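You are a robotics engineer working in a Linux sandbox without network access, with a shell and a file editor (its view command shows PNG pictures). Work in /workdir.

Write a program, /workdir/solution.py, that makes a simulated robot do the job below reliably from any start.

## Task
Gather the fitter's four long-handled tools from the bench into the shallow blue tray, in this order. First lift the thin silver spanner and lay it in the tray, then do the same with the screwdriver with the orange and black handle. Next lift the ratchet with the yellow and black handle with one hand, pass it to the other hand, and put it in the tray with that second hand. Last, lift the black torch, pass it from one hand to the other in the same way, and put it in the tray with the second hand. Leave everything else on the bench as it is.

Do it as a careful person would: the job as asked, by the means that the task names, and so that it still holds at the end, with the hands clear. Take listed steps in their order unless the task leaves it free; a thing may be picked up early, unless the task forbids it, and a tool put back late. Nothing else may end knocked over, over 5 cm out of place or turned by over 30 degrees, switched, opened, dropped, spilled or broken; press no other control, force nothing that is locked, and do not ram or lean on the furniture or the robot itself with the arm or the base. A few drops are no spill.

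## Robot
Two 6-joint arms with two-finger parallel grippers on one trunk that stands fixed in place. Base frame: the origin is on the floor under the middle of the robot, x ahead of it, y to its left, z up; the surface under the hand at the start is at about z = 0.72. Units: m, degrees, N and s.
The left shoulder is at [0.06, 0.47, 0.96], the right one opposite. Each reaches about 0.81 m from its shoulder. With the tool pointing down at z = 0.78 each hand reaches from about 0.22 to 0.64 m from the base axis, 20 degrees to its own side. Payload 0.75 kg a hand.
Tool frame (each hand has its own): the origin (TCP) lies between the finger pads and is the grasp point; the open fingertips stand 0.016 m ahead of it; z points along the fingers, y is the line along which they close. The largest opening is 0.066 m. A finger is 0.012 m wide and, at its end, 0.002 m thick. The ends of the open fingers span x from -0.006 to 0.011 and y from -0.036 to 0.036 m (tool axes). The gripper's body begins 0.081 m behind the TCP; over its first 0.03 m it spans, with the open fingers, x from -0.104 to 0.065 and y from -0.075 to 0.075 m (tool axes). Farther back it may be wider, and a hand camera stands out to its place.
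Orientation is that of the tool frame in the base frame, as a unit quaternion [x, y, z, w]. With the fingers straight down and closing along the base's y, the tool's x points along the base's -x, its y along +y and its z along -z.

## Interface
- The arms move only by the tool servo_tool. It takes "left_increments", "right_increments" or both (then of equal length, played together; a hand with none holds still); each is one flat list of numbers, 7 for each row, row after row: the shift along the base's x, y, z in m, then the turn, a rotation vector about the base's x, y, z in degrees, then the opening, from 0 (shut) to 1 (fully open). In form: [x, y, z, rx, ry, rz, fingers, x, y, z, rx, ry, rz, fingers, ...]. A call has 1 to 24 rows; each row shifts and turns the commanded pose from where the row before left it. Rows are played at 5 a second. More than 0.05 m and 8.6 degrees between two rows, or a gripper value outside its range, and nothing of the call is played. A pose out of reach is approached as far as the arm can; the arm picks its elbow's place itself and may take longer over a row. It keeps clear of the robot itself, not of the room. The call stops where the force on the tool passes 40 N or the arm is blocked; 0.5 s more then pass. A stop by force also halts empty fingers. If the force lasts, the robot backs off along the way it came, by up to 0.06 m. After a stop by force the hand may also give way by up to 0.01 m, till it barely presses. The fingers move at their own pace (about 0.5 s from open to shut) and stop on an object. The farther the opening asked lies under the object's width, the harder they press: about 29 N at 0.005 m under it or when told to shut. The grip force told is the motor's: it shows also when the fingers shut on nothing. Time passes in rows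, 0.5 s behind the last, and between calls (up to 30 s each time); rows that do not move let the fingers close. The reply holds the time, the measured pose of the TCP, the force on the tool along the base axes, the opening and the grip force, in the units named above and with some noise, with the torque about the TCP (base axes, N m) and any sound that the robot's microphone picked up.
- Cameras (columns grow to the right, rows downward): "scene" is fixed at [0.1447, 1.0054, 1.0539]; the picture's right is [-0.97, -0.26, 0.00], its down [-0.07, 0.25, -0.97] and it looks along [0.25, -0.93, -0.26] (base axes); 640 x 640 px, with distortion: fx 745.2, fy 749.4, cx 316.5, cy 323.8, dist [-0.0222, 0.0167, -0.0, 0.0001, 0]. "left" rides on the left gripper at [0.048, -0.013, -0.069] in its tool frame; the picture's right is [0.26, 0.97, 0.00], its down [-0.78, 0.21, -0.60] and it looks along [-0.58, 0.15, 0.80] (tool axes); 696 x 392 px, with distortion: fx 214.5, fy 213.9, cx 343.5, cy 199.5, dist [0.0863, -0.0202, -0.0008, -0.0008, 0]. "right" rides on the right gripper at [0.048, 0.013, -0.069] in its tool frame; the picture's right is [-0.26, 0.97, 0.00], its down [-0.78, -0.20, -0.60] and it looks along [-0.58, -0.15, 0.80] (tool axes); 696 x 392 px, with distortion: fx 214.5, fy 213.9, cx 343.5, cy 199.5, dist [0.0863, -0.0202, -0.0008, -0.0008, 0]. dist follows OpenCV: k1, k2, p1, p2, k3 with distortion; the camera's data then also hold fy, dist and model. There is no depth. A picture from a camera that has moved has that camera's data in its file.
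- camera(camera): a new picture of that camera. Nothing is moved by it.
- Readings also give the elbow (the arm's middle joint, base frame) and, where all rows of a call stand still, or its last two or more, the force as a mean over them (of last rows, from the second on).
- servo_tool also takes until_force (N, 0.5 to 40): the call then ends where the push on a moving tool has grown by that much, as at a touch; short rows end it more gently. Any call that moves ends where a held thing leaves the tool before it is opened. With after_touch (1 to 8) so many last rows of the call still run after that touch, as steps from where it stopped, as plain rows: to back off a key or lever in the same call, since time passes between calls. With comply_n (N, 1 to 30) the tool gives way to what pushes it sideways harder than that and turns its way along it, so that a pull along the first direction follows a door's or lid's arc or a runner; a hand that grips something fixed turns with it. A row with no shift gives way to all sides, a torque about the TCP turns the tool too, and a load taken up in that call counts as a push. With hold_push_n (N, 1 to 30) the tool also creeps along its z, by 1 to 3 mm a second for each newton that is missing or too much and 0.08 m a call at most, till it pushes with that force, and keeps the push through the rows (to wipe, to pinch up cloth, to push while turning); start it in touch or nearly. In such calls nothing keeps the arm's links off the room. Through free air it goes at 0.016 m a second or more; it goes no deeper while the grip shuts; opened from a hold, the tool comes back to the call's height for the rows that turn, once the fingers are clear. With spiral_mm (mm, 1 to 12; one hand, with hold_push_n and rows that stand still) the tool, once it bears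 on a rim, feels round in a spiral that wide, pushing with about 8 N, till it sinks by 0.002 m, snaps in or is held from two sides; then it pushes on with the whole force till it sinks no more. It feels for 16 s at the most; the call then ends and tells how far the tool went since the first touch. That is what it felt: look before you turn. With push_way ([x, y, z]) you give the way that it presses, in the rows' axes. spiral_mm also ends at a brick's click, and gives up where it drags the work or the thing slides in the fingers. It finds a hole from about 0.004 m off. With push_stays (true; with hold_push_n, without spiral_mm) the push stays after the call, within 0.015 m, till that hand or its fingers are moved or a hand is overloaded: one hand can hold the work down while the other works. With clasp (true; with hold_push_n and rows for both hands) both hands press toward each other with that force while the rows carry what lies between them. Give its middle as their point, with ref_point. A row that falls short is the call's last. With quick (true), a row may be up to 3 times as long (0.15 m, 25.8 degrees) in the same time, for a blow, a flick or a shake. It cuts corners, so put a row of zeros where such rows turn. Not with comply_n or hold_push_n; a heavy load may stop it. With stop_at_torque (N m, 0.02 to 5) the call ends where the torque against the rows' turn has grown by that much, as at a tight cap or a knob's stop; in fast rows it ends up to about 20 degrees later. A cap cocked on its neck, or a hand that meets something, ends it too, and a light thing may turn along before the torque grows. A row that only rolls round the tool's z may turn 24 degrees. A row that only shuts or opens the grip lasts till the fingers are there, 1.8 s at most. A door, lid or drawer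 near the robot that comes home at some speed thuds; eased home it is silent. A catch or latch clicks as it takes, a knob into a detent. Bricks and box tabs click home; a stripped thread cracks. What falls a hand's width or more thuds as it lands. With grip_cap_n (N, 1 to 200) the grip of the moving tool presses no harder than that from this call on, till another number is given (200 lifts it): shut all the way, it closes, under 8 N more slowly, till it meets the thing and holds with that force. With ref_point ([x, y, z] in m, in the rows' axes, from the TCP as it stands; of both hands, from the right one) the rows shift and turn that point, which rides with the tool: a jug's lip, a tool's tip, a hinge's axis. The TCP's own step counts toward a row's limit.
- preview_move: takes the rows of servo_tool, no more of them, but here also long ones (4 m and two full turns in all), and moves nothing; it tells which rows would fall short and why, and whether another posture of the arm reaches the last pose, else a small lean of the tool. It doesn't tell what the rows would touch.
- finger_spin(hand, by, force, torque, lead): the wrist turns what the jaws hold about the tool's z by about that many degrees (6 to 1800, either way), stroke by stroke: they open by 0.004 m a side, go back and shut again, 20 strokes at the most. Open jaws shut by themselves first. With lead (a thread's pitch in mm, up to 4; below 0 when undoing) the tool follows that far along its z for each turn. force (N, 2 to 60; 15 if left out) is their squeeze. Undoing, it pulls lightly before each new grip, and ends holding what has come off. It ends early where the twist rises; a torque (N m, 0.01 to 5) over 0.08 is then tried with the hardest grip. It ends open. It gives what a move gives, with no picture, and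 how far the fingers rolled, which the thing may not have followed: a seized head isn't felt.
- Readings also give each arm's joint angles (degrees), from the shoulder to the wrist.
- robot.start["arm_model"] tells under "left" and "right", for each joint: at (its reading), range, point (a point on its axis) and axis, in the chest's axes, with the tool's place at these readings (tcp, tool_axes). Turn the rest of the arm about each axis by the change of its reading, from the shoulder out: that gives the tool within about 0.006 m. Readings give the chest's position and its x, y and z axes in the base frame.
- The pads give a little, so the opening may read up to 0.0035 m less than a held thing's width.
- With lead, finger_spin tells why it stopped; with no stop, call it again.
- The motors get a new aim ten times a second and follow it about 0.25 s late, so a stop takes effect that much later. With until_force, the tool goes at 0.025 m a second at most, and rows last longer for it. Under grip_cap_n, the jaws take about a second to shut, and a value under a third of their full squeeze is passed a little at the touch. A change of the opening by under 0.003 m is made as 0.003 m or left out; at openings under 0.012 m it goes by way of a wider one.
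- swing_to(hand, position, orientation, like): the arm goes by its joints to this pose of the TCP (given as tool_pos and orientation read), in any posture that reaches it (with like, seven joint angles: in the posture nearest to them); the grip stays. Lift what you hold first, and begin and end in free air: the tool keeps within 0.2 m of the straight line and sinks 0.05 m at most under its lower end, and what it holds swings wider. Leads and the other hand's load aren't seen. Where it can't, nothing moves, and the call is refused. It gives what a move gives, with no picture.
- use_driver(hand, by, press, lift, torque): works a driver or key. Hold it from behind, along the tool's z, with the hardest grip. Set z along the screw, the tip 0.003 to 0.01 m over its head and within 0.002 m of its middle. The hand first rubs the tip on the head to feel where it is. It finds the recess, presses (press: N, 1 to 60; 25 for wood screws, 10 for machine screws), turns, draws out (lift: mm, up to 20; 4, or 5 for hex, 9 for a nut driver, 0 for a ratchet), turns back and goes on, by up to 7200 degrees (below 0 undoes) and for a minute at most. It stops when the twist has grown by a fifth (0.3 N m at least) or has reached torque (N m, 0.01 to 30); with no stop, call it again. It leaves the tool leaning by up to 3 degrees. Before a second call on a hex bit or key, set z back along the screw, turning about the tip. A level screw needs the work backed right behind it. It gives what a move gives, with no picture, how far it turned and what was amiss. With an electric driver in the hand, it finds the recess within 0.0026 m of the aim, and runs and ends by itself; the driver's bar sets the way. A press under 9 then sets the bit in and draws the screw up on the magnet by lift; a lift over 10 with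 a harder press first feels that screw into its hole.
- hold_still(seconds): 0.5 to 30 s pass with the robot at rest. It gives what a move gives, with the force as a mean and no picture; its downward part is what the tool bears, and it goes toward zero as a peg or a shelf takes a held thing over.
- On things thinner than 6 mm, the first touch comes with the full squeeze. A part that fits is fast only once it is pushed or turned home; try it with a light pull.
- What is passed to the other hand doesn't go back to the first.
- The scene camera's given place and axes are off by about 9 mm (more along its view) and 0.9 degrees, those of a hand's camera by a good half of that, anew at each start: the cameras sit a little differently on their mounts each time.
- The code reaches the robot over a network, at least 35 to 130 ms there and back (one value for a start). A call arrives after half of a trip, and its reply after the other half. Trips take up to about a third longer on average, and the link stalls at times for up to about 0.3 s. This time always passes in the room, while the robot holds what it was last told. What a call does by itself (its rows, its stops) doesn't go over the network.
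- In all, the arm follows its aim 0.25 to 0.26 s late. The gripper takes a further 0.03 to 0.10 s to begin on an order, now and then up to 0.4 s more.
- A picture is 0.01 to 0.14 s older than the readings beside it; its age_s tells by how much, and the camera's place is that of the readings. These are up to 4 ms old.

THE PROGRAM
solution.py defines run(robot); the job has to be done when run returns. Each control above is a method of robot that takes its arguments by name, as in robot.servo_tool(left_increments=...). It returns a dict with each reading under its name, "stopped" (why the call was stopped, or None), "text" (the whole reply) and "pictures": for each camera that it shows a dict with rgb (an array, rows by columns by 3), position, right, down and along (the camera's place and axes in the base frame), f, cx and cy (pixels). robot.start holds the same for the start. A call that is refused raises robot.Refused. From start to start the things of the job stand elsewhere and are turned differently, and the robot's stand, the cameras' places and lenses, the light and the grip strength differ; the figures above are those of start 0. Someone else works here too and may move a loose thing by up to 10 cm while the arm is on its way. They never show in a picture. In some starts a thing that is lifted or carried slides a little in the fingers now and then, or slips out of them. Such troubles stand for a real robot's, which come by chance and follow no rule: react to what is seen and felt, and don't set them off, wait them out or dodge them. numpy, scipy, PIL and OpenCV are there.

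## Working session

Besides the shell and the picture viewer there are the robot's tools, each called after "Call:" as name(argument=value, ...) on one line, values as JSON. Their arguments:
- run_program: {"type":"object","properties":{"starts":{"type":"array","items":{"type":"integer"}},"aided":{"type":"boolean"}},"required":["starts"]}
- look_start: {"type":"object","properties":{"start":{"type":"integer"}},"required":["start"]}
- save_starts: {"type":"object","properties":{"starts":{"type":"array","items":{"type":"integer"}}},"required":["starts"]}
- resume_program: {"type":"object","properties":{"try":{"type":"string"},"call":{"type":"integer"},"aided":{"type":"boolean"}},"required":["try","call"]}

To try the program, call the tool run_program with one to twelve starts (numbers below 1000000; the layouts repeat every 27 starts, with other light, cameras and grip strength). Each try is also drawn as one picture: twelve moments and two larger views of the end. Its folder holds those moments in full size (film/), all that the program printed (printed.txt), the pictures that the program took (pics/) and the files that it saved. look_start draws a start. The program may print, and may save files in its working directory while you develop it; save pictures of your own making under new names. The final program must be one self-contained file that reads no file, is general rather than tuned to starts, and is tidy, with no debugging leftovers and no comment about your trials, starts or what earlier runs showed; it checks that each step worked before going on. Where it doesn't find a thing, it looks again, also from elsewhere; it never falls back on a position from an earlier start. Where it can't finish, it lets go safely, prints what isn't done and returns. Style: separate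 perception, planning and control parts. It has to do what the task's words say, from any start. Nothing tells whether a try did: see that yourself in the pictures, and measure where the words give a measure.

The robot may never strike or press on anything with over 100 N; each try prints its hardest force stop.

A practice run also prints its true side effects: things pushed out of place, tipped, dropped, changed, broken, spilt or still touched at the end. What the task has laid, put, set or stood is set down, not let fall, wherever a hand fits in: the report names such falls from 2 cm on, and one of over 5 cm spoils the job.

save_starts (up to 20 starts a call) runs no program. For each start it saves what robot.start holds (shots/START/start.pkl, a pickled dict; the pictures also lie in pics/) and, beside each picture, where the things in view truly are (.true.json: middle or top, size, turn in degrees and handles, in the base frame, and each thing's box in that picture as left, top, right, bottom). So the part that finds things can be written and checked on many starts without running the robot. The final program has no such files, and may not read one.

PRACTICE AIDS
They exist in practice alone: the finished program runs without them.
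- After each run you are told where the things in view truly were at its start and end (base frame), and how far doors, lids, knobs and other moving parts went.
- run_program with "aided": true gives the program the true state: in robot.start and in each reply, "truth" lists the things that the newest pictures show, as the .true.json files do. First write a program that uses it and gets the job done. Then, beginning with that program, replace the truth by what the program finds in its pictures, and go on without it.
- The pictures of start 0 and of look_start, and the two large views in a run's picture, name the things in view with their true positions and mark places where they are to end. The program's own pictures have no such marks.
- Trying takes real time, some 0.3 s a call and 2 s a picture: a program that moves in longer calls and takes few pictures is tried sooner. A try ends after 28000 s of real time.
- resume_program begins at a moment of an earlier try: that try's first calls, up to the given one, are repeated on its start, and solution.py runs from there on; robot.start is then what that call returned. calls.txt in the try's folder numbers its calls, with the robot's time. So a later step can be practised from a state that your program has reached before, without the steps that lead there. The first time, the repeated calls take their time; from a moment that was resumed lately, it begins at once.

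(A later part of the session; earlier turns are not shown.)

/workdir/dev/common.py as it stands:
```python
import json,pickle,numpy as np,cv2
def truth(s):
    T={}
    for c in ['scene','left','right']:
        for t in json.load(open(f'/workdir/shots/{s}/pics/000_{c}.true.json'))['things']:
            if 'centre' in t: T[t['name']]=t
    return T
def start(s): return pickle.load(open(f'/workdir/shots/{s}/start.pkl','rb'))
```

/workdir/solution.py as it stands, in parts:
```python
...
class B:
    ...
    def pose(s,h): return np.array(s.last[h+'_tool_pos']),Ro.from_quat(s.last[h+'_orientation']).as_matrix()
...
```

```bash
mkdir -p /workdir/src; cd /workdir; cat > build.sh <<'E'
#!/bin/sh
# usage: build.sh [extra file appended]
cd /workdir; python3 - "$@" <<'P'
import glob,sys
parts=[open(f).read().strip('\n') for f in sorted(glob.glob('src/*.py'))+sys.argv[1:]]
open('solution.py','w').write('\n\n\n'.join(parts)+'\n')
P
python3 -c "import solution"
E
chmod +x build.sh
cat > src/10_base.py <<'E'
"""Gather the spanner, screwdriver, ratchet and torch into the blue tray.

The arms' readings are off by constant joint offsets, so the program first calibrates both
arms and their cameras against the fingertips and the tray.  It then fetches the tools one
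by one, looking again before every grasp, pass and set-down and checking each afterwards.

Parts: geometry, known shapes, perception, planning, control, the job.
Lengths are in metres and angles in radians; poses are in the base frame unless named otherwise.
"""
import itertools
from dataclasses import dataclass, field
from functools import cached_property, lru_cache

import cv2
import numpy as np
from scipy import ndimage, optimize


# ======================================================================================
# Geometry
# ======================================================================================

DEG = np.pi / 180
UP = np.array([0.0, 0.0, 1.0])
HANDS = ("left", "right")
SIDE = {"left": 1, "right": -1}
OTHER = {"left": "right", "right": "left"}
DOWNWARD = np.diag([-1.0, 1.0, -1.0])


def rot_x(angle):
    c, s = np.cos(angle), np.sin(angle)
    return np.array([[1, 0, 0], [0, c, -s], [0, s, c]])


def rot_y(angle):
    c, s = np.cos(angle), np.sin(angle)
    return np.array([[c, 0, s], [0, 1, 0], [-s, 0, c]])


def rot_z(angle):
    c, s = np.cos(angle), np.sin(angle)
    return np.array([[c, -s, 0], [s, c, 0], [0, 0, 1]])


def rotation(vector):
    return cv2.Rodrigues(np.array(vector, float))[0]


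def rotation_vector(matrix):
    skew = (matrix - matrix.T)[[2, 0, 1], [1, 2, 0]] / 2
    sine = np.linalg.norm(skew)
    return skew * np.arctan2(sine, (np.trace(matrix) - 1) / 2) / max(sine, 1e-12)


def quaternion_matrix(quaternion):
    x, y, z, w = np.array(quaternion) / np.linalg.norm(quaternion)
    cross = np.array([[0, -z, y], [z, 0, -x], [-y, x, 0]])
    return np.eye(3) + 2 * w * cross + 2 * cross @ cross


def unit(vectors):
    return vectors / np.maximum(np.linalg.norm(vectors, axis=-1, keepdims=True), 1e-12)


def ramp(value, zero, one):
    return np.clip((value - zero) / (one - zero), 0, 1)


def lattice(*axes):
    return np.stack(np.meshgrid(*axes, indexing="ij"), -1)


class Pose:
    """A rigid placement: position p and axes R (as columns)."""

    def __init__(self, p=(0, 0, 0), R=None):
        self.p = np.array(p, float)
        self.R = np.eye(3) if R is None else np.array(R, float)

    def __matmul__(self, other):
        return Pose(self.p + self.R @ other.p, self.R @ other.R)

    def inv(self):
        return Pose(-self.R.T @ self.p, self.R.T)

    def apply(self, points):
        return np.asarray(points) @ self.R.T + self.p

    def local(self, points):
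        return (np.asarray(points) - self.p) @ self.R

    def shifted(self, shift):
        return Pose(self.p + shift, self.R)

    def nudged(self, step):
        """Shifted by step[:3] and turned in place by the rotation vector step[3:]."""
        return Pose(self.p + step[:3], rotation(step[3:]) @ self.R)

    def step_to(self, other):
        return np.r_[other.p - self.p, rotation_vector(other.R @ self.R.T)]

    def gap(self, other):
        """Distance and angle to another pose."""
        step = self.step_to(other)
        return np.linalg.norm(step[:3]), np.linalg.norm(step[3:])

    @property
    def yaw(self):
        return np.arctan2(self.R[1, 0], self.R[0, 0])


SHOULDER = {hand: np.array([0.06, 0.47 * SIDE[hand], 0.96]) for hand in HANDS}
UPPER_ARM, FOREARM, WRIST_TO_TCP, ELBOW_CRANK = 0.3059, 0.300, 0.1997, 11.31 * DEG
FLANGE = np.array([[0.0, 0, 1], [0, 1, 0], [-1, 0, 0]])
JOINT_RANGE = np.array([[-175, 175], [-104, 70], [11, 178], [-175, 175], [0, 126],
                        [-175, 175]]) * DEG


def joints_of(hand, reading):
    """The six moving joints of a reading, with the same senses for both arms."""
    joints = np.array(reading[hand + "_joint angles"])[[0, 1, 3, 4, 5, 6]] * DEG
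    return joints * [-1, 1, 1, -1, 1, -1] if hand == "left" else joints


def forward(hand, q):
    waist = rot_z(q[0])
    elbow = SHOULDER[hand] + waist @ rot_y(q[1] + ELBOW_CRANK)[:, 2] * UPPER_ARM
    forearm = waist @ rot_y(q[1] + q[2] - np.pi / 2)
    axes = forearm @ rot_x(q[3]) @ rot_y(q[4]) @ rot_x(q[5]) @ FLANGE
    return Pose(elbow + forearm[:, 0] * FOREARM + axes[:, 2] * WRIST_TO_TCP, axes)


def stretch(hand, pose):
    """Distance from the shoulder to the wrist."""
    return np.linalg.norm(pose.p - pose.R[:, 2] * WRIST_TO_TCP - SHOULDER[hand])


def inverse(hand, pose):
    """Joints for a pose, elbow up; for a pose out of reach, those of the nearest one."""
    wrist = pose.p - pose.R[:, 2] * WRIST_TO_TCP - SHOULDER[hand]
    d = np.clip(np.linalg.norm(wrist), 0.05, UPPER_ARM + FOREARM - 1e-4)
    rise = np.arccos((UPPER_ARM**2 + d * d - FOREARM**2) / (2 * UPPER_ARM * d))
    bend = np.arccos((d * d - UPPER_ARM**2 - FOREARM**2) / (2 * UPPER_ARM * FOREARM))
    waist = np.arctan2(wrist[1], wrist[0])
    shoulder = np.arctan2(np.hypot(wrist[0], wrist[1]), wrist[2]) - rise - ELBOW_CRANK
    elbow = bend + ELBOW_CRANK
    m = (rot_z(waist) @ rot_y(shoulder + elbow - np.pi / 2)).T @ pose.R @ FLANGE.T
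    return np.array([waist, shoulder, elbow, np.arctan2(m[1, 0], -m[2, 0]),
                     np.arccos(np.clip(m[0, 0], -1, 1)), np.arctan2(m[0, 1], m[0, 2])])
E
cat > src/20_shapes.py <<'E'
# ======================================================================================
# Known shapes
# ======================================================================================

BENCH = 0.72
WORK_ZONE = ((0.14, 0.72), (-0.68, 0.82))
TRAY_HALF = np.array([0.13, 0.075])
TRAY_RIM, TRAY_FLOOR, TRAY_WALL, TRAY_CORNER = 0.022, 0.002, 0.003, 0.008
FULL_OPENING = 0.066
FINGERTIP = 0.016


@dataclass(frozen=True)
class Tool:
    """A long thing.  Its frame: x along it towards the working end, z up when it lies."""
    name: str
    outline: tuple      # (x, half width) along it
    bands: tuple        # (from x, to x, look)
    height: float       # of its axis above what it lies on, at x = 0
    slope: float        # of its axis when it lies
    balance: float      # x at which one hand alone holds it best
    pass_grips: tuple   # x of the giving and of the taking hand; empty if it can't be passed
    must_pass: bool = False
    flat: bool = False

    def half_width(self, x):
        return np.interp(x, *zip(*self.outline))

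    def half_height(self, x):
        width = self.half_width(x)
        if self.flat:
            return np.minimum(width, self.height)
        return np.minimum(width, self.height + self.slope * np.asarray(x))

    @property
    def half_length(self):
        return self.outline[-1][0]

    def lying(self, x, y, yaw, support=BENCH):
        return Pose([x, y, support + self.height], rot_z(yaw) @ rot_y(-self.slope))

    def spine(self, spacing=0.01):
        """Points along the axis, in the tool's frame."""
        x = np.linspace(-1, 1, int(2 * self.half_length / spacing) + 1) * self.half_length
        return np.c_[x, 0 * x, 0 * x]


SPANNER = Tool(
    "spanner",
    outline=((-0.087, 0.003), (-0.083, 0.009), (-0.076, 0.011), (-0.069, 0.009),
             (-0.062, 0.0066), (0.0, 0.006), (0.045, 0.0066), (0.06, 0.008), (0.066, 0.012),
             (0.074, 0.0146), (0.082, 0.013), (0.087, 0.008)),
    bands=((-0.087, -0.03, "steel"), (-0.03, 0.03, "steel"), (0.03, 0.087, "steel")),
    height=0.004, slope=0.0, balance=0.003, pass_grips=(), flat=True)
SCREWDRIVER = Tool(
    "screwdriver",
    outline=((-0.102, 0.004), (-0.097, 0.011), (-0.088, 0.0155), (-0.078, 0.0165),
             (-0.05, 0.016), (-0.03, 0.014), (-0.02, 0.0128), (-0.005, 0.013), (0.001, 0.011),
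             (0.002, 0.003), (0.095, 0.003), (0.102, 0.001)),
    bands=((-0.102, -0.086, "orange"), (-0.086, -0.022, "dark"), (-0.022, 0.001, "orange"),
           (0.002, 0.102, "steel")),
    height=0.0155, slope=0.0, balance=-0.04, pass_grips=(-0.07, -0.027))
RATCHET = Tool(
    "ratchet",
    outline=((-0.0995, 0.004), (-0.094, 0.011), (-0.083, 0.0148), (-0.05, 0.0142),
             (-0.035, 0.0133), (-0.017, 0.011), (0.005, 0.0113), (0.01, 0.009), (0.011, 0.0055),
             (0.05, 0.006), (0.068, 0.008), (0.075, 0.013), (0.084, 0.016), (0.094, 0.012),
             (0.0995, 0.004)),
    bands=((-0.0995, -0.08, "yellow"), (-0.08, -0.015, "dark"), (-0.015, 0.01, "yellow"),
           (0.011, 0.0995, "steel")),
    height=0.012, slope=0.0, balance=-0.005, pass_grips=(-0.045, -0.002), must_pass=True)
TORCH = Tool(
    "torch",
    outline=((-0.0835, 0.013), (-0.08, 0.0142), (0.02, 0.0142), (0.043, 0.022),
             (0.0835, 0.022)),
    bands=((-0.0835, -0.03, "dark"), (-0.03, 0.025, "dark"), (0.025, 0.0835, "dark")),
    height=0.0193, slope=0.06, balance=-0.005, pass_grips=(0.003, -0.04), must_pass=True)
TOOLS = (SPANNER, SCREWDRIVER, RATCHET, TORCH)


def finger_planes(opening, side, margin):
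    """Normals and offsets of the half-spaces that enclose one finger, in the hand's frame."""
    inner = opening / 2
    planes = np.array([
        (0, -side, 0, -inner), (0, side, 0, inner + 0.03), (0, 0, 1, FINGERTIP),
        (0, 0, -1, 0.09), (1, 0, 0, 0.033), (-1, 0, 0, 0.029),
        (1, 0, 0.42, 0.0075 + 0.42 * FINGERTIP), (-1, 0, 0.42, 0.003 + 0.42 * FINGERTIP),
        (0, side, 0.45, inner + 0.002 + 0.45 * FINGERTIP)])
    return planes[:, :3], planes[:, 3] + margin


def fingertip_edges(opening, side):
    """The three outline edges of a fingertip that its hand's camera sees, as rows of points."""
    inner = side * (opening / 2 + 0.0005)
    back = np.linspace(0.002, 0.016, 8)[:, None]
    near, far = np.array([0.0078, inner, FINGERTIP]), np.array([-0.003, inner, FINGERTIP])
    return (near + [0, side * 0.001, 0] + back * [0.21, side * 0.44, -1],
            near + (far - near) * np.linspace(0.2, 0.8, 8)[:, None],
            far + back * [-0.19, 0, -1])


def tray_distance(points, inset=0.0):
    """Signed distance of points (in the tray's frame) from its outline; inside is negative."""
    beyond = np.abs(points[..., :2]) - (TRAY_HALF - inset - TRAY_CORNER)
    return (np.linalg.norm(np.maximum(beyond, 0), axis=-1) + np.minimum(beyond.max(-1), 0)
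            - TRAY_CORNER)
E
cat > src/30_perception.py <<'E'
# ======================================================================================
# Perception
# ======================================================================================

class ArmModel:
    """How one arm and its camera truly stand, given what their readings say."""

    def __init__(self, hand, start):
        self.hand = hand
        told = start["arm_model"][hand]
        chest = Pose(start["chest position"], np.transpose(start["chest axes"]))
        tcp = chest @ Pose(told["tcp"], np.transpose(told["tool_axes"]))
        self.told_mount = tcp.inv() @ camera_pose(start["pictures"][hand])
        self.mount = self.told_mount
        self.offsets = np.zeros(6)
        self.white = None

    def true_pose(self, joints, told):
        return forward(self.hand, joints + self.offsets) @ forward(self.hand, joints).inv() @ told

    def told_pose(self, true):
        joints = inverse(self.hand, true)
        return forward(self.hand, joints - self.offsets) @ forward(self.hand, joints).inv() @ true


def camera_pose(picture):
    u, _, v = np.linalg.svd(np.transpose([picture["right"], picture["down"], picture["along"]]))
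    return Pose(picture["position"], u @ v)


@dataclass(frozen=True)
class Lens:
    focal: tuple
    centre: tuple
    distortion: tuple
    size: tuple

    @classmethod
    def of(cls, picture):
        return cls((picture["f"], picture.get("fy", picture["f"])), (picture["cx"], picture["cy"]),
                   tuple(picture.get("dist", np.zeros(5))), picture["rgb"].shape[1::-1])

    def project(self, points):
        """Pixels of points given in the camera's frame; far off the picture if out of view."""
        flat = points[..., :2] / np.maximum(points[..., 2:], 1e-4)
        x, y = flat[..., 0], flat[..., 1]
        r2 = np.minimum(x * x + y * y, 3.2)
        k1, k2, p1, p2, k3 = self.distortion
        radial = 1 + r2 * (k1 + r2 * (k2 + r2 * k3))
        flat = np.clip(flat, -4, 4)
        x, y = flat[..., 0], flat[..., 1]
        bent = np.stack([x * radial + 2 * p1 * x * y + p2 * (r2 + 2 * x * x),
                         y * radial + 2 * p2 * x * y + p1 * (r2 + 2 * y * y)], -1)
        return np.where(points[..., 2:] > 1e-3, bent * self.focal + self.centre, -1000.0)

    def rays(self, pixels):
        (fx, fy), (cx, cy) = self.focal, self.centre
        flat = cv2.undistortPointsIter(
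            np.array(pixels, float).reshape(-1, 1, 2),
            np.array([[fx, 0, cx], [0, fy, cy], [0, 0, 1]]), np.array(self.distortion),
            None, None, (cv2.TERM_CRITERIA_COUNT, 12, 0)).reshape(np.shape(pixels))
        return np.concatenate([flat, np.ones_like(flat[..., :1])], -1)

    @cached_property
    def all_rays(self):
        pixels = lattice(np.arange(self.size[1]), np.arange(self.size[0]))[..., ::-1]
        return self.rays(pixels).astype(np.float32)


@lru_cache(maxsize=None)
def shared(lens):
    """One object for equal lenses, so that their rays are worked out once."""
    return lens


def sample(image, pixels, outside=np.nan):
    """Bilinear values of an image at an array of pixels."""
    flat = pixels.reshape(-1, 2).astype(np.float32)
    padded = np.pad(flat, ((0, -len(flat) % 1024), (0, 0))).reshape(-1, 1024, 2)
    values = cv2.remap(image, padded, None, cv2.INTER_LINEAR, borderValue=float(outside))
    return values.ravel()[:len(flat)].reshape(pixels.shape[:-1])


def blur(image, sigma):
    return cv2.GaussianBlur(image, (0, 0), sigma)


def grow(mask, radius):
    disc = cv2.getStructuringElement(cv2.MORPH_ELLIPSE, (2 * radius + 1,) * 2)
    return cv2.dilate(mask.astype(np.uint8), disc) > 0


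def in_work_zone(points):
    (x0, x1), (y0, y1) = WORK_ZONE
    x, y = points[..., 0], points[..., 1]
    return (x > x0) & (x < x1) & (y > y0) & (y < y1)


class View:
    """One picture of a hand's camera, with where it was taken from."""

    def __init__(self, picture, model, joints, opening):
        self.rgb = picture["rgb"]
        self.lens = shared(Lens.of(picture))
        self.model, self.joints, self.opening = model, joints, opening
        self.told_hand = camera_pose(picture) @ model.told_mount.inv()
        self.covered = np.zeros(self.rgb.shape[:2], bool)

    @property
    def hand(self):
        return self.model.true_pose(self.joints, self.told_hand)

    @property
    def camera(self):
        return self.hand @ self.model.mount

    def pixels(self, points):
        return self.lens.project(self.camera.local(points))

    def ground(self, height):
        """Where each pixel's ray meets the level plane at this height."""
        camera = self.camera
        rays = self.lens.all_rays @ camera.R.T.astype(np.float32)
        return camera.p + rays * ((height - camera.p[2]) / np.minimum(rays[..., 2:], -1e-3))

    def cover(self, centres, radii):
        """Marks balls (such as the parts of a held tool) as hiding what lies behind them."""
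        rays = unit(self.lens.all_rays[::2, ::2])
        mask = np.zeros(rays.shape[:2], bool)
        for centre, radius in zip(self.camera.local(centres), radii):
            distance = np.linalg.norm(centre)
            limit = np.sqrt(max(1 - (radius / distance)**2, 0))
            mask |= rays @ (centre / distance).astype(np.float32) > limit
        self.covered |= cv2.resize(mask.astype(np.uint8), self.lens.size) > 0

    @cached_property
    def fingers(self):
        mount = self.model.mount
        rays = self.lens.all_rays[::2, ::2] @ mount.R.T.astype(np.float32)
        mask = np.zeros(rays.shape[:2], bool)
        for side in (-1, 1):
            normals, offsets = finger_planes(self.opening, side, margin=0.001)
            rate = rays @ normals.T.astype(np.float32)
            reach = (offsets - normals @ mount.p) / np.where(rate == 0, 1e-9, rate)
            enter = np.where(rate < 0, reach, 0).max(-1)
            mask |= enter < np.where(rate >= 0, reach, np.inf).min(-1)
        return grow(cv2.resize(mask.astype(np.uint8), self.lens.size), 2)

    @cached_property
    def colour(self):
        """The picture scaled so that the grey bench is about (1, 1, 1)."""
        smooth = blur(self.rgb.astype(np.float32), 0.8)
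        if self.model.white is None:
            pixels = smooth[in_work_zone(self.ground(BENCH)) & ~self.fingers]
            plain = np.ptp(pixels, axis=1) < 0.25 * pixels.max(1)
            self.model.white = np.median(pixels[plain] if plain.sum() > 500 else pixels, axis=0)
        return smooth / self.model.white + 0.02

    @cached_property
    def looks(self):
        """For each kind of surface, how much each pixel looks like it (0 to 1)."""
        red, green, blue = cv2.split(self.colour)
        bright = np.maximum(np.maximum(red, green), blue)
        warm = ramp((red - blue) / (red + blue + 0.15), 0.1, 0.32)
        hue = (red - green) / np.maximum(red - blue, 0.05)
        tray = (ramp((blue - green) / (blue + green + 0.1), 0.07, 0.17)
                * ramp((green - red) / np.maximum(blue - green, 0.02), 1.0, 0.65))
        log = np.log(bright + 0.1)
        edges = blur(cv2.magnitude(cv2.Sobel(log, -1, 1, 0), cv2.Sobel(log, -1, 0, 1)) / 8, 1.0)
        grain = np.percentile(edges[~self.fingers], 30)
        edges = np.maximum(edges - 1.5 * grain, 0)
        return {"warm": warm, "blue": tray,
                "yellow": warm * ramp(hue, 0.5, 0.35), "orange": warm * ramp(hue, 0.42, 0.58),
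                "dark": ramp(log, 0.2, -1.1) * (1 - warm) * (1 - tray),
                "steel": edges / (edges + np.float32(0.02)) * (1 - warm)}

    def look(self, kind):
        """One of the looks, with NaN where the fingers or a held tool are in the way."""
        return np.where(self.fingers | self.covered, np.float32("nan"), self.looks[kind])


# ---- Searching the bench from above -----------------------------------------------------

def mosaic(views, kind, points):
    """A look at these points, averaged over the views (nearer ones count more)."""
    total, weight = np.zeros(points.shape[:-1]), np.zeros(points.shape[:-1])
    for view in views:
        values = sample(view.look(kind), view.pixels(points))
        nearness = np.isfinite(values) / ((points - view.camera.p)**2).sum(-1)**2
        total += np.nan_to_num(values) * nearness
        weight += nearness
    return np.where(weight > 0, total / np.maximum(weight, 1e-9), np.nan).astype(np.float32)


def sweep(maps, template, cell, yaws):
    """Best correlation and its yaw at each cell.  The template: {kind: (points, weights)}."""
    radius = int(max(np.linalg.norm(p, axis=1).max() for p, _ in template.values()) / cell) + 2
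    shape = next(iter(maps.values())).shape
    best, best_yaw = np.full(shape, -np.inf), np.zeros(shape)
    for yaw in yaws:
        score = 0
        for kind, (points, weights) in template.items():
            kernel = np.zeros((2 * radius + 1,) * 2, np.float32)
            index = np.rint(points @ rot_z(yaw)[:2, :2].T / cell).astype(int) + radius
            np.add.at(kernel, tuple(index.T), weights)
            score = score + cv2.filter2D(maps[kind], -1, kernel, borderType=cv2.BORDER_CONSTANT)
        best_yaw[score > best] = yaw
        best = np.maximum(best, score)
    return best, best_yaw


def level_grid(zone, cell, height):
    (x0, x1), (y0, y1) = zone
    return lattice(np.arange(x0, x1, cell), np.arange(y0, y1, cell), [height])[:, :, 0]


# ---- The tray -----------------------------------------------------------------------------

def search_tray(views):
    """The tray's rough pose, or None if too little blue is seen."""
    cell = 0.005
    grid = level_grid(WORK_ZONE, cell, BENCH + TRAY_RIM / 2)
    blue = mosaic(views, "blue", grid)
    inside = lattice(*(np.arange(-h + cell / 4, h, cell / 2) for h in TRAY_HALF)).reshape(-1, 2)
    template = {"blue": (inside, np.full(len(inside), 1 / len(inside)))}
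    score, yaw = sweep({"blue": np.nan_to_num(1.3 * blue - 0.3)}, template, cell,
                       np.arange(0, 180, 5) * DEG)
    best = np.unravel_index(score.argmax(), score.shape)
    return Pose([*grid[best][:2], BENCH], rot_z(yaw[best])) if score[best] > 0.12 else None


def tray_outline(view, tray):
    """Rays (in the camera's frame) to the outer edge of the blue that lies near the tray."""
    near = tray_distance(tray.local(view.ground(BENCH + TRAY_RIM / 2))) < 0.06
    hidden = view.fingers | view.covered
    mask = ((view.looks["blue"] > 0.5) & near & ~hidden).astype(np.uint8)
    mask = cv2.morphologyEx(mask, cv2.MORPH_OPEN, np.ones((3, 3), np.uint8))
    contours = [c[:, 0] for c in cv2.findContours(mask, cv2.RETR_EXTERNAL, cv2.CHAIN_APPROX_NONE)[0]
                if cv2.contourArea(c) > 120]
    if not contours:
        return np.zeros((0, 3))
    pixels = np.concatenate(contours)
    straight = (view.lens.rays(pixels)[:, :2] * view.lens.focal).astype(np.float32)
    hull = cv2.convexHull(straight)
    outer = np.array([cv2.pointPolygonTest(hull, (float(x), float(y)), True) < 2.5
                      for x, y in straight])
    blocked = grow(np.pad((hidden | ~near)[1:-1, 1:-1], 1, constant_values=True), 4)
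    pixels = pixels[outer & ~blocked[pixels[:, 1], pixels[:, 0]]]
    if len(pixels) < 10:
        return np.zeros((0, 3))
    smooth = blur(mask.astype(np.float32), 2)
    normals = -unit(np.stack([cv2.Sobel(smooth, -1, *order)[pixels[:, 1], pixels[:, 0]]
                              for order in ((1, 0), (0, 1))], -1))
    steps = np.linspace(-3, 3, 25)
    blueness = view.colour[..., 2] - view.colour[..., :2].mean(-1)
    profile = sample(blueness, pixels[:, None] + steps[:, None] * normals[:, None], 0)
    fall = np.maximum(profile[:, :-2] - profile[:, 2:], 0)**3 + 1e-12
    offset = fall @ steps[1:-1] / fall.sum(1)
    return view.lens.rays(pixels + offset[:, None] * normals)


def outline_misfit(rays, camera, tray, focal):
    """By how many pixels rays miss the outline of the tray (rim or foot, whichever shows)."""
    seen_from = tray.inv() @ camera
    rays = rays @ seen_from.R.T
    misses = []
    for height, inset in ((TRAY_RIM, 0.0), (0.0, 0.002)):
        depth = (height - seen_from.p[2]) / np.minimum(rays[:, 2], -0.02)
        misses.append(tray_distance(seen_from.p + depth[:, None] * rays, inset) * focal / depth)
    return np.minimum(*misses)


def robust_fit(misfit, prior):
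    """Least squares that sheds outliers step by step; prior holds each unknown's spread."""
    x, weights = np.zeros(len(prior)), 1.0
    for scale in (20, 5, 2, 1, 0.7):
        fit = optimize.least_squares(
            lambda x: np.r_[misfit(x) * weights / max(scale / 2, 1), x / prior], x,
            x_scale=prior, max_nfev=8)
        x = fit.x
        weights = 1 / (1 + (misfit(x) / (2 * scale))**2)
    jacobian = fit.jac[:-len(prior)]
    return x, jacobian.T @ jacobian, np.abs(misfit(x)) < 1.5


def fit_tray(views, tray):
    """The tray's pose refined from its outline, or None if the outline doesn't settle it."""
    seen = [(tray_outline(view, tray), view.camera, view.lens.focal[0]) for view in views]
    if sum(len(rays) for rays, _, _ in seen) < 80:
        return None

    def placed(x):
        return tray.nudged(np.array([x[0], x[1], 0, 0, 0, x[2]]))

    def misfit(x):
        return np.concatenate([outline_misfit(rays, camera, placed(x), focal) / 2
                               for rays, camera, focal in seen])

    x, _, good = robust_fit(misfit, np.array([0.02, 0.02, 0.2]))
    return placed(x) if good.mean() > 0.5 else None


def tray_sighting(view, tray):
    """The camera's pose in the tray's frame and its weight matrix, or None."""
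    rays, camera = tray_outline(view, tray), view.camera
    if len(rays) < 150:
        return None
    x, information, good = robust_fit(
        lambda x: outline_misfit(rays, camera.nudged(x), tray, view.lens.focal[0]),
        np.array([0.03] * 3 + [0.1] * 3))
    if good.mean() < 0.7:
        return None
    play = np.diag([0.001] * 3 + [0.25 * DEG] * 3)**2
    covariance = np.linalg.inv(information / 4 + np.eye(6)) + play
    return tray.inv() @ camera.nudged(x), np.linalg.cholesky(np.linalg.inv(covariance)).T


# ---- Calibration --------------------------------------------------------------------------

def locate_fingertips(views):
    """Moves the camera's mount so that the fingertips appear where these views show them.

    The views share one opening.  Returns how well the outline matched (0 to 1).
    """
    model, lens = views[0].model, views[0].lens
    brightest = np.max([blur(view.rgb.max(2).astype(np.float32), 0.7) for view in views], axis=0)
    log = np.log(brightest + 8)
    edges = np.array([fingertip_edges(views[0].opening, side) for side in (-1, 1)])

    def contrast(shifts, width):
        pixels = lens.project((edges - model.told_mount.p - shifts[:, None, None, None])
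                              @ model.told_mount.R)
        normals = unit(pixels[..., -1:, :] - pixels[..., :1, :])[..., ::-1] * [1, -1]
        outward = pixels.mean(-2, keepdims=True) - pixels.mean((-2, -3), keepdims=True)
        normals *= np.sign((normals * outward).sum(-1, keepdims=True))
        step = sample(log, pixels + width * normals, 0) - sample(log, pixels - width * normals, 0)
        return np.tanh(step).mean((1, 2, 3))

    shift = np.zeros(3)
    for span, width in ((0.014, 5.0), (0.005, 2.5), (0.002, 1.2), (0.0008, 1.0)):
        shifts = shift + lattice(*[np.linspace(-span, span, 13)] * 3).reshape(-1, 3)
        scores = contrast(shifts, width)
        shift = shifts[np.argsort(scores)[-8:]].mean(0)
    model.mount = model.told_mount.shifted(shift)
    for view in views:
        view.__dict__.pop("fingers", None)
    return contrast(shift[None], 3.0)[0]


def calibrate(models, sightings, tray):
    """Fits joint offsets and camera tilts to (view, pose in the tray, weight) sightings.

    Returns the tray's pose and each sighting's misfit in standard deviations.
    """
    spread_of_arm = np.r_[np.array([1.2, 0.9, 0.9, 2.2, 2.2, 2.2, 0.4, 0.4, 0.4]) * DEG,
                          0.0007, 0.0004, 0.0012]
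    spread = np.r_[spread_of_arm, spread_of_arm, 0.05, 0.05, 0.2]
    mounts = {hand: models[hand].mount for hand in HANDS}
    tips = Pose([0.002, 0, FINGERTIP])

    def settle(x):
        for hand, own in zip(HANDS, (x[:12], x[12:24])):
            models[hand].offsets = own[:6]
            models[hand].mount = tips @ Pose(own[9:], rotation(own[6:9])) @ tips.inv() @ mounts[hand]
        return tray.nudged(np.array([x[24], x[25], 0, 0, 0, x[26]]))

    def misfits(x):
        placed = settle(x)
        return np.array([weight @ view.camera.step_to(placed @ seen)
                         for view, seen, weight in sightings])

    x = np.zeros(len(spread))
    for loss in ("linear", "soft_l1"):
        x = optimize.least_squares(lambda x: np.r_[misfits(x).ravel(), x / spread], x,
                                   x_scale=spread, loss=loss, f_scale=2.5, max_nfev=12).x
    errors = np.sqrt((misfits(x)**2).mean(1))
    return settle(x), errors
E
./build.sh; cat > dev/tcal.py <<'E'
import sys,time,pickle; sys.path.insert(0,'/workdir')
from solution import *
from common import start,truth
np.set_printoptions(linewidth=200,suppress=True,precision=2)
def load(run,s):
    st=start(s); L=pickle.load(open(f'/workdir/runs/{run}/log.pkl','rb')); M={h:ArmModel(h,st) for h in HANDS}; V=[]; last=st
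    for tag,r,cmd in [('start',st,None)]+L:
        if 'left_tool_pos' in r: last=r
        for h in HANDS:
            if h in r['pictures']: V.append((tag,View(r['pictures'][h],M[h],joints_of(h,last),last[h+'_opening'])))
    return M,V
def cal(run,s,show=True):
    M,V=load(run,s); T=truth(s)['work tray']; t=time.time()
    for h in HANDS:
        vs=[v for tag,v in V if v.model.hand==h and v.opening>.065 and tag in('start','open')]
        q=locate_fingertips(vs); show and print(h,'tips',round(q,2),(M[h].mount.p-M[h].told_mount.p)*1000,end=' ')
        for v in [v for tag,v in V if v.model.hand==h and tag=='g'][:1]:
            m=M[h].mount; q=locate_fingertips([v]); show and print('half',(M[h].mount.p-M[h].told_mount.p)*1000,end=' '); M[h].mount=m
    vs=[v for tag,v in V if tag in('cal','rep')]
    tray=search_tray(vs[:6]+vs[-6:])
    S=[(v,)+o for v in vs for o in [tray_sighting(v,tray)] if o]
    tray2,err=calibrate(M,S,tray)
    if show: print('\n',run,len(S),len(vs),tray.p,tray2.p*1000,round(tray2.yaw/DEG,1),T['centre'],T['yaw'],np.sort(err)[[len(err)//2,-3,-1]],round(time.time()-t,1)); print([M[h].offsets/DEG for h in HANDS])
    return M,V,tray2
if __name__=='__main__':
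    for run,s in [('005_start0',0),('005_start8',8),('005_start19',19),('006_start9',9),('006_start13',13)]: cal(run,s)
E
cd dev; python3 tcal.py
```

```text
left tips 0.85 [ -0.43   0.34 -10.72] half [ -0.22   0.25 -11.09] right tips 0.83 [ 2.22 -3.26 -5.38] half [ 2.5  -3.15 -5.88] 
 005_start0 24 30 [ 0.38 -0.12  0.72] [ 375.1  -116.37  720.  ] 50.2 [0.369, -0.113, 0.731] 51.0 [0.57 0.97 1.13] 3.6
[array([ 0.52, -0.36, -0.18, -1.3 , -0.62,  0.16]), array([-1.59, -0.28, -0.33,  3.42,  0.38,  0.5 ])]
left tips 0.87 [ 1.67  3.97 -0.25] half [ 2.01  3.83 -1.1 ] right tips 0.81 [3.   4.12 3.18] half [3.41 4.34 2.33] 
 005_start8 21 30 [ 0.34 -0.12  0.72] [ 346.85 -105.46  720.  ] -0.3 [0.339, -0.111, 0.731] -1.0 [0.44 0.86 1.12] 3.2
[array([-0.4 , -0.57,  0.73,  4.74,  0.06, -2.19]), array([ 0.12,  0.58, -1.09,  0.08, -1.4 ,  0.15])]
left tips 0.85 [-6.58 -2.55 11.22] half [-6.46 -2.61 11.  ] right tips 0.85 [-0.93 -2.52 -8.43] half [-0.7  -2.47 -9.02] 
 005_start19 18 30 [ 0.41 -0.12  0.72] [ 406.72 -151.99  720.  ] 72.3 [0.411, -0.144, 0.731] -107.0 [0.38 0.82 1.02] 3.0
[array([-0.07, -1.01,  0.39, -2.4 , -0.61,  2.07]), array([-0.14, -0.46,  0.68, -1.95,  1.49,  2.77])]
left tips 0.8 [11.1  -1.83 -1.36] right tips 0.82 [  2.1   -0.26 -11.61] 
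 006_start9 56 56 [0.37 0.06 0.72] [372.88  46.46 720.  ] 18.5 [0.37, 0.049, 0.731] -161.0 [0.75 1.43 2.3 ] 7.1
[array([ 1.77,  0.28, -0.63, -3.59,  1.79,  2.41]), array([ 0.43,  0.05,  0.04, -1.7 , -0.7 , -1.22])]
left tips 0.85 [ 1.11 -0.69 -1.02] right tips 0.78 [ 2.95  4.17 -2.98] 
 006_start13 56 56 [0.37 0.   0.72] [358.28  -0.21 720.  ] 177.3 [0.358, -0.001, 0.731] 177.0 [0.85 1.47 1.91] 6.7
[array([0.56, 0.47, 0.14, 0.84, 1.35, 2.07]), array([-0.36, -0.11,  0.06, -0.18,  0.82, -1.17])]
```

```bash
cd /workdir; ls; ls src dev runs; cat build.sh; cat src/10_base.py
```

```text
build.sh
dev
pics
runs
shots
solution.py
src
start0
dev:
a.png
b.png
camerr.py
common.py
errmodel.py
fingerfit.py
geo.py
kin.py
m2.py
m_hand.png
m_scene0.png
m_scene1.png
m_scene2.png
mont.py
probe_lib.py
reach.py
summ.py
tcal.py
truepose.py

runs:
002_start1
004_start0
005_start0
005_start19
005_start8
006_start13
006_start9

src:
10_base.py
20_shapes.py
30_perception.py
#!/bin/sh
# usage: build.sh [extra file appended]
cd /workdir; python3 - "$@" <<'P'
import glob,sys
parts=[open(f).read().strip('\n') for f in sorted(glob.glob('src/*.py'))+sys.argv[1:]]
open('solution.py','w').write('\n\n\n'.join(parts)+'\n')
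P
python3 -c "import solution"
"""Gather the spanner, screwdriver, ratchet and torch into the blue tray.

The arms' readings are off by constant joint offsets, so the program first calibrates both
arms and their cameras against the fingertips and the tray.  It then fetches the tools one
by one, looking again before every grasp, pass and set-down and checking each afterwards.

Parts: geometry, known shapes, perception, planning, control, the job.
Lengths are in metres and angles in radians; poses are in the base frame unless named otherwise.
"""
import itertools
from dataclasses import dataclass, field
from functools import cached_property, lru_cache

import cv2
import numpy as np
from scipy import ndimage, optimize


# ======================================================================================
# Geometry
# ======================================================================================

DEG = np.pi / 180
UP = np.array([0.0, 0.0, 1.0])
HANDS = ("left", "right")
SIDE = {"left": 1, "right": -1}
OTHER = {"left": "right", "right": "left"}
DOWNWARD = np.diag([-1.0, 1.0, -1.0])


def rot_x(angle):
    c, s = np.cos(angle), np.sin(angle)
    return np.array([[1, 0, 0], [0, c, -s], [0, s, c]])


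def rot_y(angle):
    c, s = np.cos(angle), np.sin(angle)
    return np.array([[c, 0, s], [0, 1, 0], [-s, 0, c]])


def rot_z(angle):
    c, s = np.cos(angle), np.sin(angle)
    return np.array([[c, -s, 0], [s, c, 0], [0, 0, 1]])


def rotation(vector):
    return cv2.Rodrigues(np.array(vector, float))[0]


def rotation_vector(matrix):
    skew = (matrix - matrix.T)[[2, 0, 1], [1, 2, 0]] / 2
    sine = np.linalg.norm(skew)
    return skew * np.arctan2(sine, (np.trace(matrix) - 1) / 2) / max(sine, 1e-12)


def quaternion_matrix(quaternion):
    x, y, z, w = np.array(quaternion) / np.linalg.norm(quaternion)
    cross = np.array([[0, -z, y], [z, 0, -x], [-y, x, 0]])
    return np.eye(3) + 2 * w * cross + 2 * cross @ cross


def unit(vectors):
    return vectors / np.maximum(np.linalg.norm(vectors, axis=-1, keepdims=True), 1e-12)


def ramp(value, zero, one):
    return np.clip((value - zero) / (one - zero), 0, 1)


def lattice(*axes):
    return np.stack(np.meshgrid(*axes, indexing="ij"), -1)


class Pose:
    """A rigid placement: position p and axes R (as columns)."""

    def __init__(self, p=(0, 0, 0), R=None):
        self.p = np.array(p, float)
        self.R = np.eye(3) if R is None else np.array(R, float)

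    def __matmul__(self, other):
        return Pose(self.p + self.R @ other.p, self.R @ other.R)

    def inv(self):
        return Pose(-self.R.T @ self.p, self.R.T)

    def apply(self, points):
        return np.asarray(points) @ self.R.T + self.p

    def local(self, points):
        return (np.asarray(points) - self.p) @ self.R

    def shifted(self, shift):
        return Pose(self.p + shift, self.R)

    def nudged(self, step):
        """Shifted by step[:3] and turned in place by the rotation vector step[3:]."""
        return Pose(self.p + step[:3], rotation(step[3:]) @ self.R)

    def step_to(self, other):
        return np.r_[other.p - self.p, rotation_vector(other.R @ self.R.T)]

    def gap(self, other):
        """Distance and angle to another pose."""
        step = self.step_to(other)
        return np.linalg.norm(step[:3]), np.linalg.norm(step[3:])

    @property
    def yaw(self):
        return np.arctan2(self.R[1, 0], self.R[0, 0])


SHOULDER = {hand: np.array([0.06, 0.47 * SIDE[hand], 0.96]) for hand in HANDS}
UPPER_ARM, FOREARM, WRIST_TO_TCP, ELBOW_CRANK = 0.3059, 0.300, 0.1997, 11.31 * DEG
FLANGE = np.array([[0.0, 0, 1], [0, 1, 0], [-1, 0, 0]])
JOINT_RANGE = np.array([[-175, 175], [-104, 70], [11, 178], [-175, 175], [0, 126],
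                        [-175, 175]]) * DEG


def joints_of(hand, reading):
    """The six moving joints of a reading, with the same senses for both arms."""
    joints = np.array(reading[hand + "_joint angles"])[[0, 1, 3, 4, 5, 6]] * DEG
    return joints * [-1, 1, 1, -1, 1, -1] if hand == "left" else joints


def forward(hand, q):
    waist = rot_z(q[0])
    elbow = SHOULDER[hand] + waist @ rot_y(q[1] + ELBOW_CRANK)[:, 2] * UPPER_ARM
    forearm = waist @ rot_y(q[1] + q[2] - np.pi / 2)
    axes = forearm @ rot_x(q[3]) @ rot_y(q[4]) @ rot_x(q[5]) @ FLANGE
    return Pose(elbow + forearm[:, 0] * FOREARM + axes[:, 2] * WRIST_TO_TCP, axes)


def stretch(hand, pose):
    """Distance from the shoulder to the wrist."""
    return np.linalg.norm(pose.p - pose.R[:, 2] * WRIST_TO_TCP - SHOULDER[hand])


def inverse(hand, pose):
    """Joints for a pose, elbow up; for a pose out of reach, those of the nearest one."""
    wrist = pose.p - pose.R[:, 2] * WRIST_TO_TCP - SHOULDER[hand]
    d = np.clip(np.linalg.norm(wrist), 0.05, UPPER_ARM + FOREARM - 1e-4)
    rise = np.arccos((UPPER_ARM**2 + d * d - FOREARM**2) / (2 * UPPER_ARM * d))
    bend = np.arccos((d * d - UPPER_ARM**2 - FOREARM**2) / (2 * UPPER_ARM * FOREARM))
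    waist = np.arctan2(wrist[1], wrist[0])
    shoulder = np.arctan2(np.hypot(wrist[0], wrist[1]), wrist[2]) - rise - ELBOW_CRANK
    elbow = bend + ELBOW_CRANK
    m = (rot_z(waist) @ rot_y(shoulder + elbow - np.pi / 2)).T @ pose.R @ FLANGE.T
    return np.array([waist, shoulder, elbow, np.arctan2(m[1, 0], -m[2, 0]),
                     np.arccos(np.clip(m[0, 0], -1, 1)), np.arctan2(m[0, 1], m[0, 2])])
```

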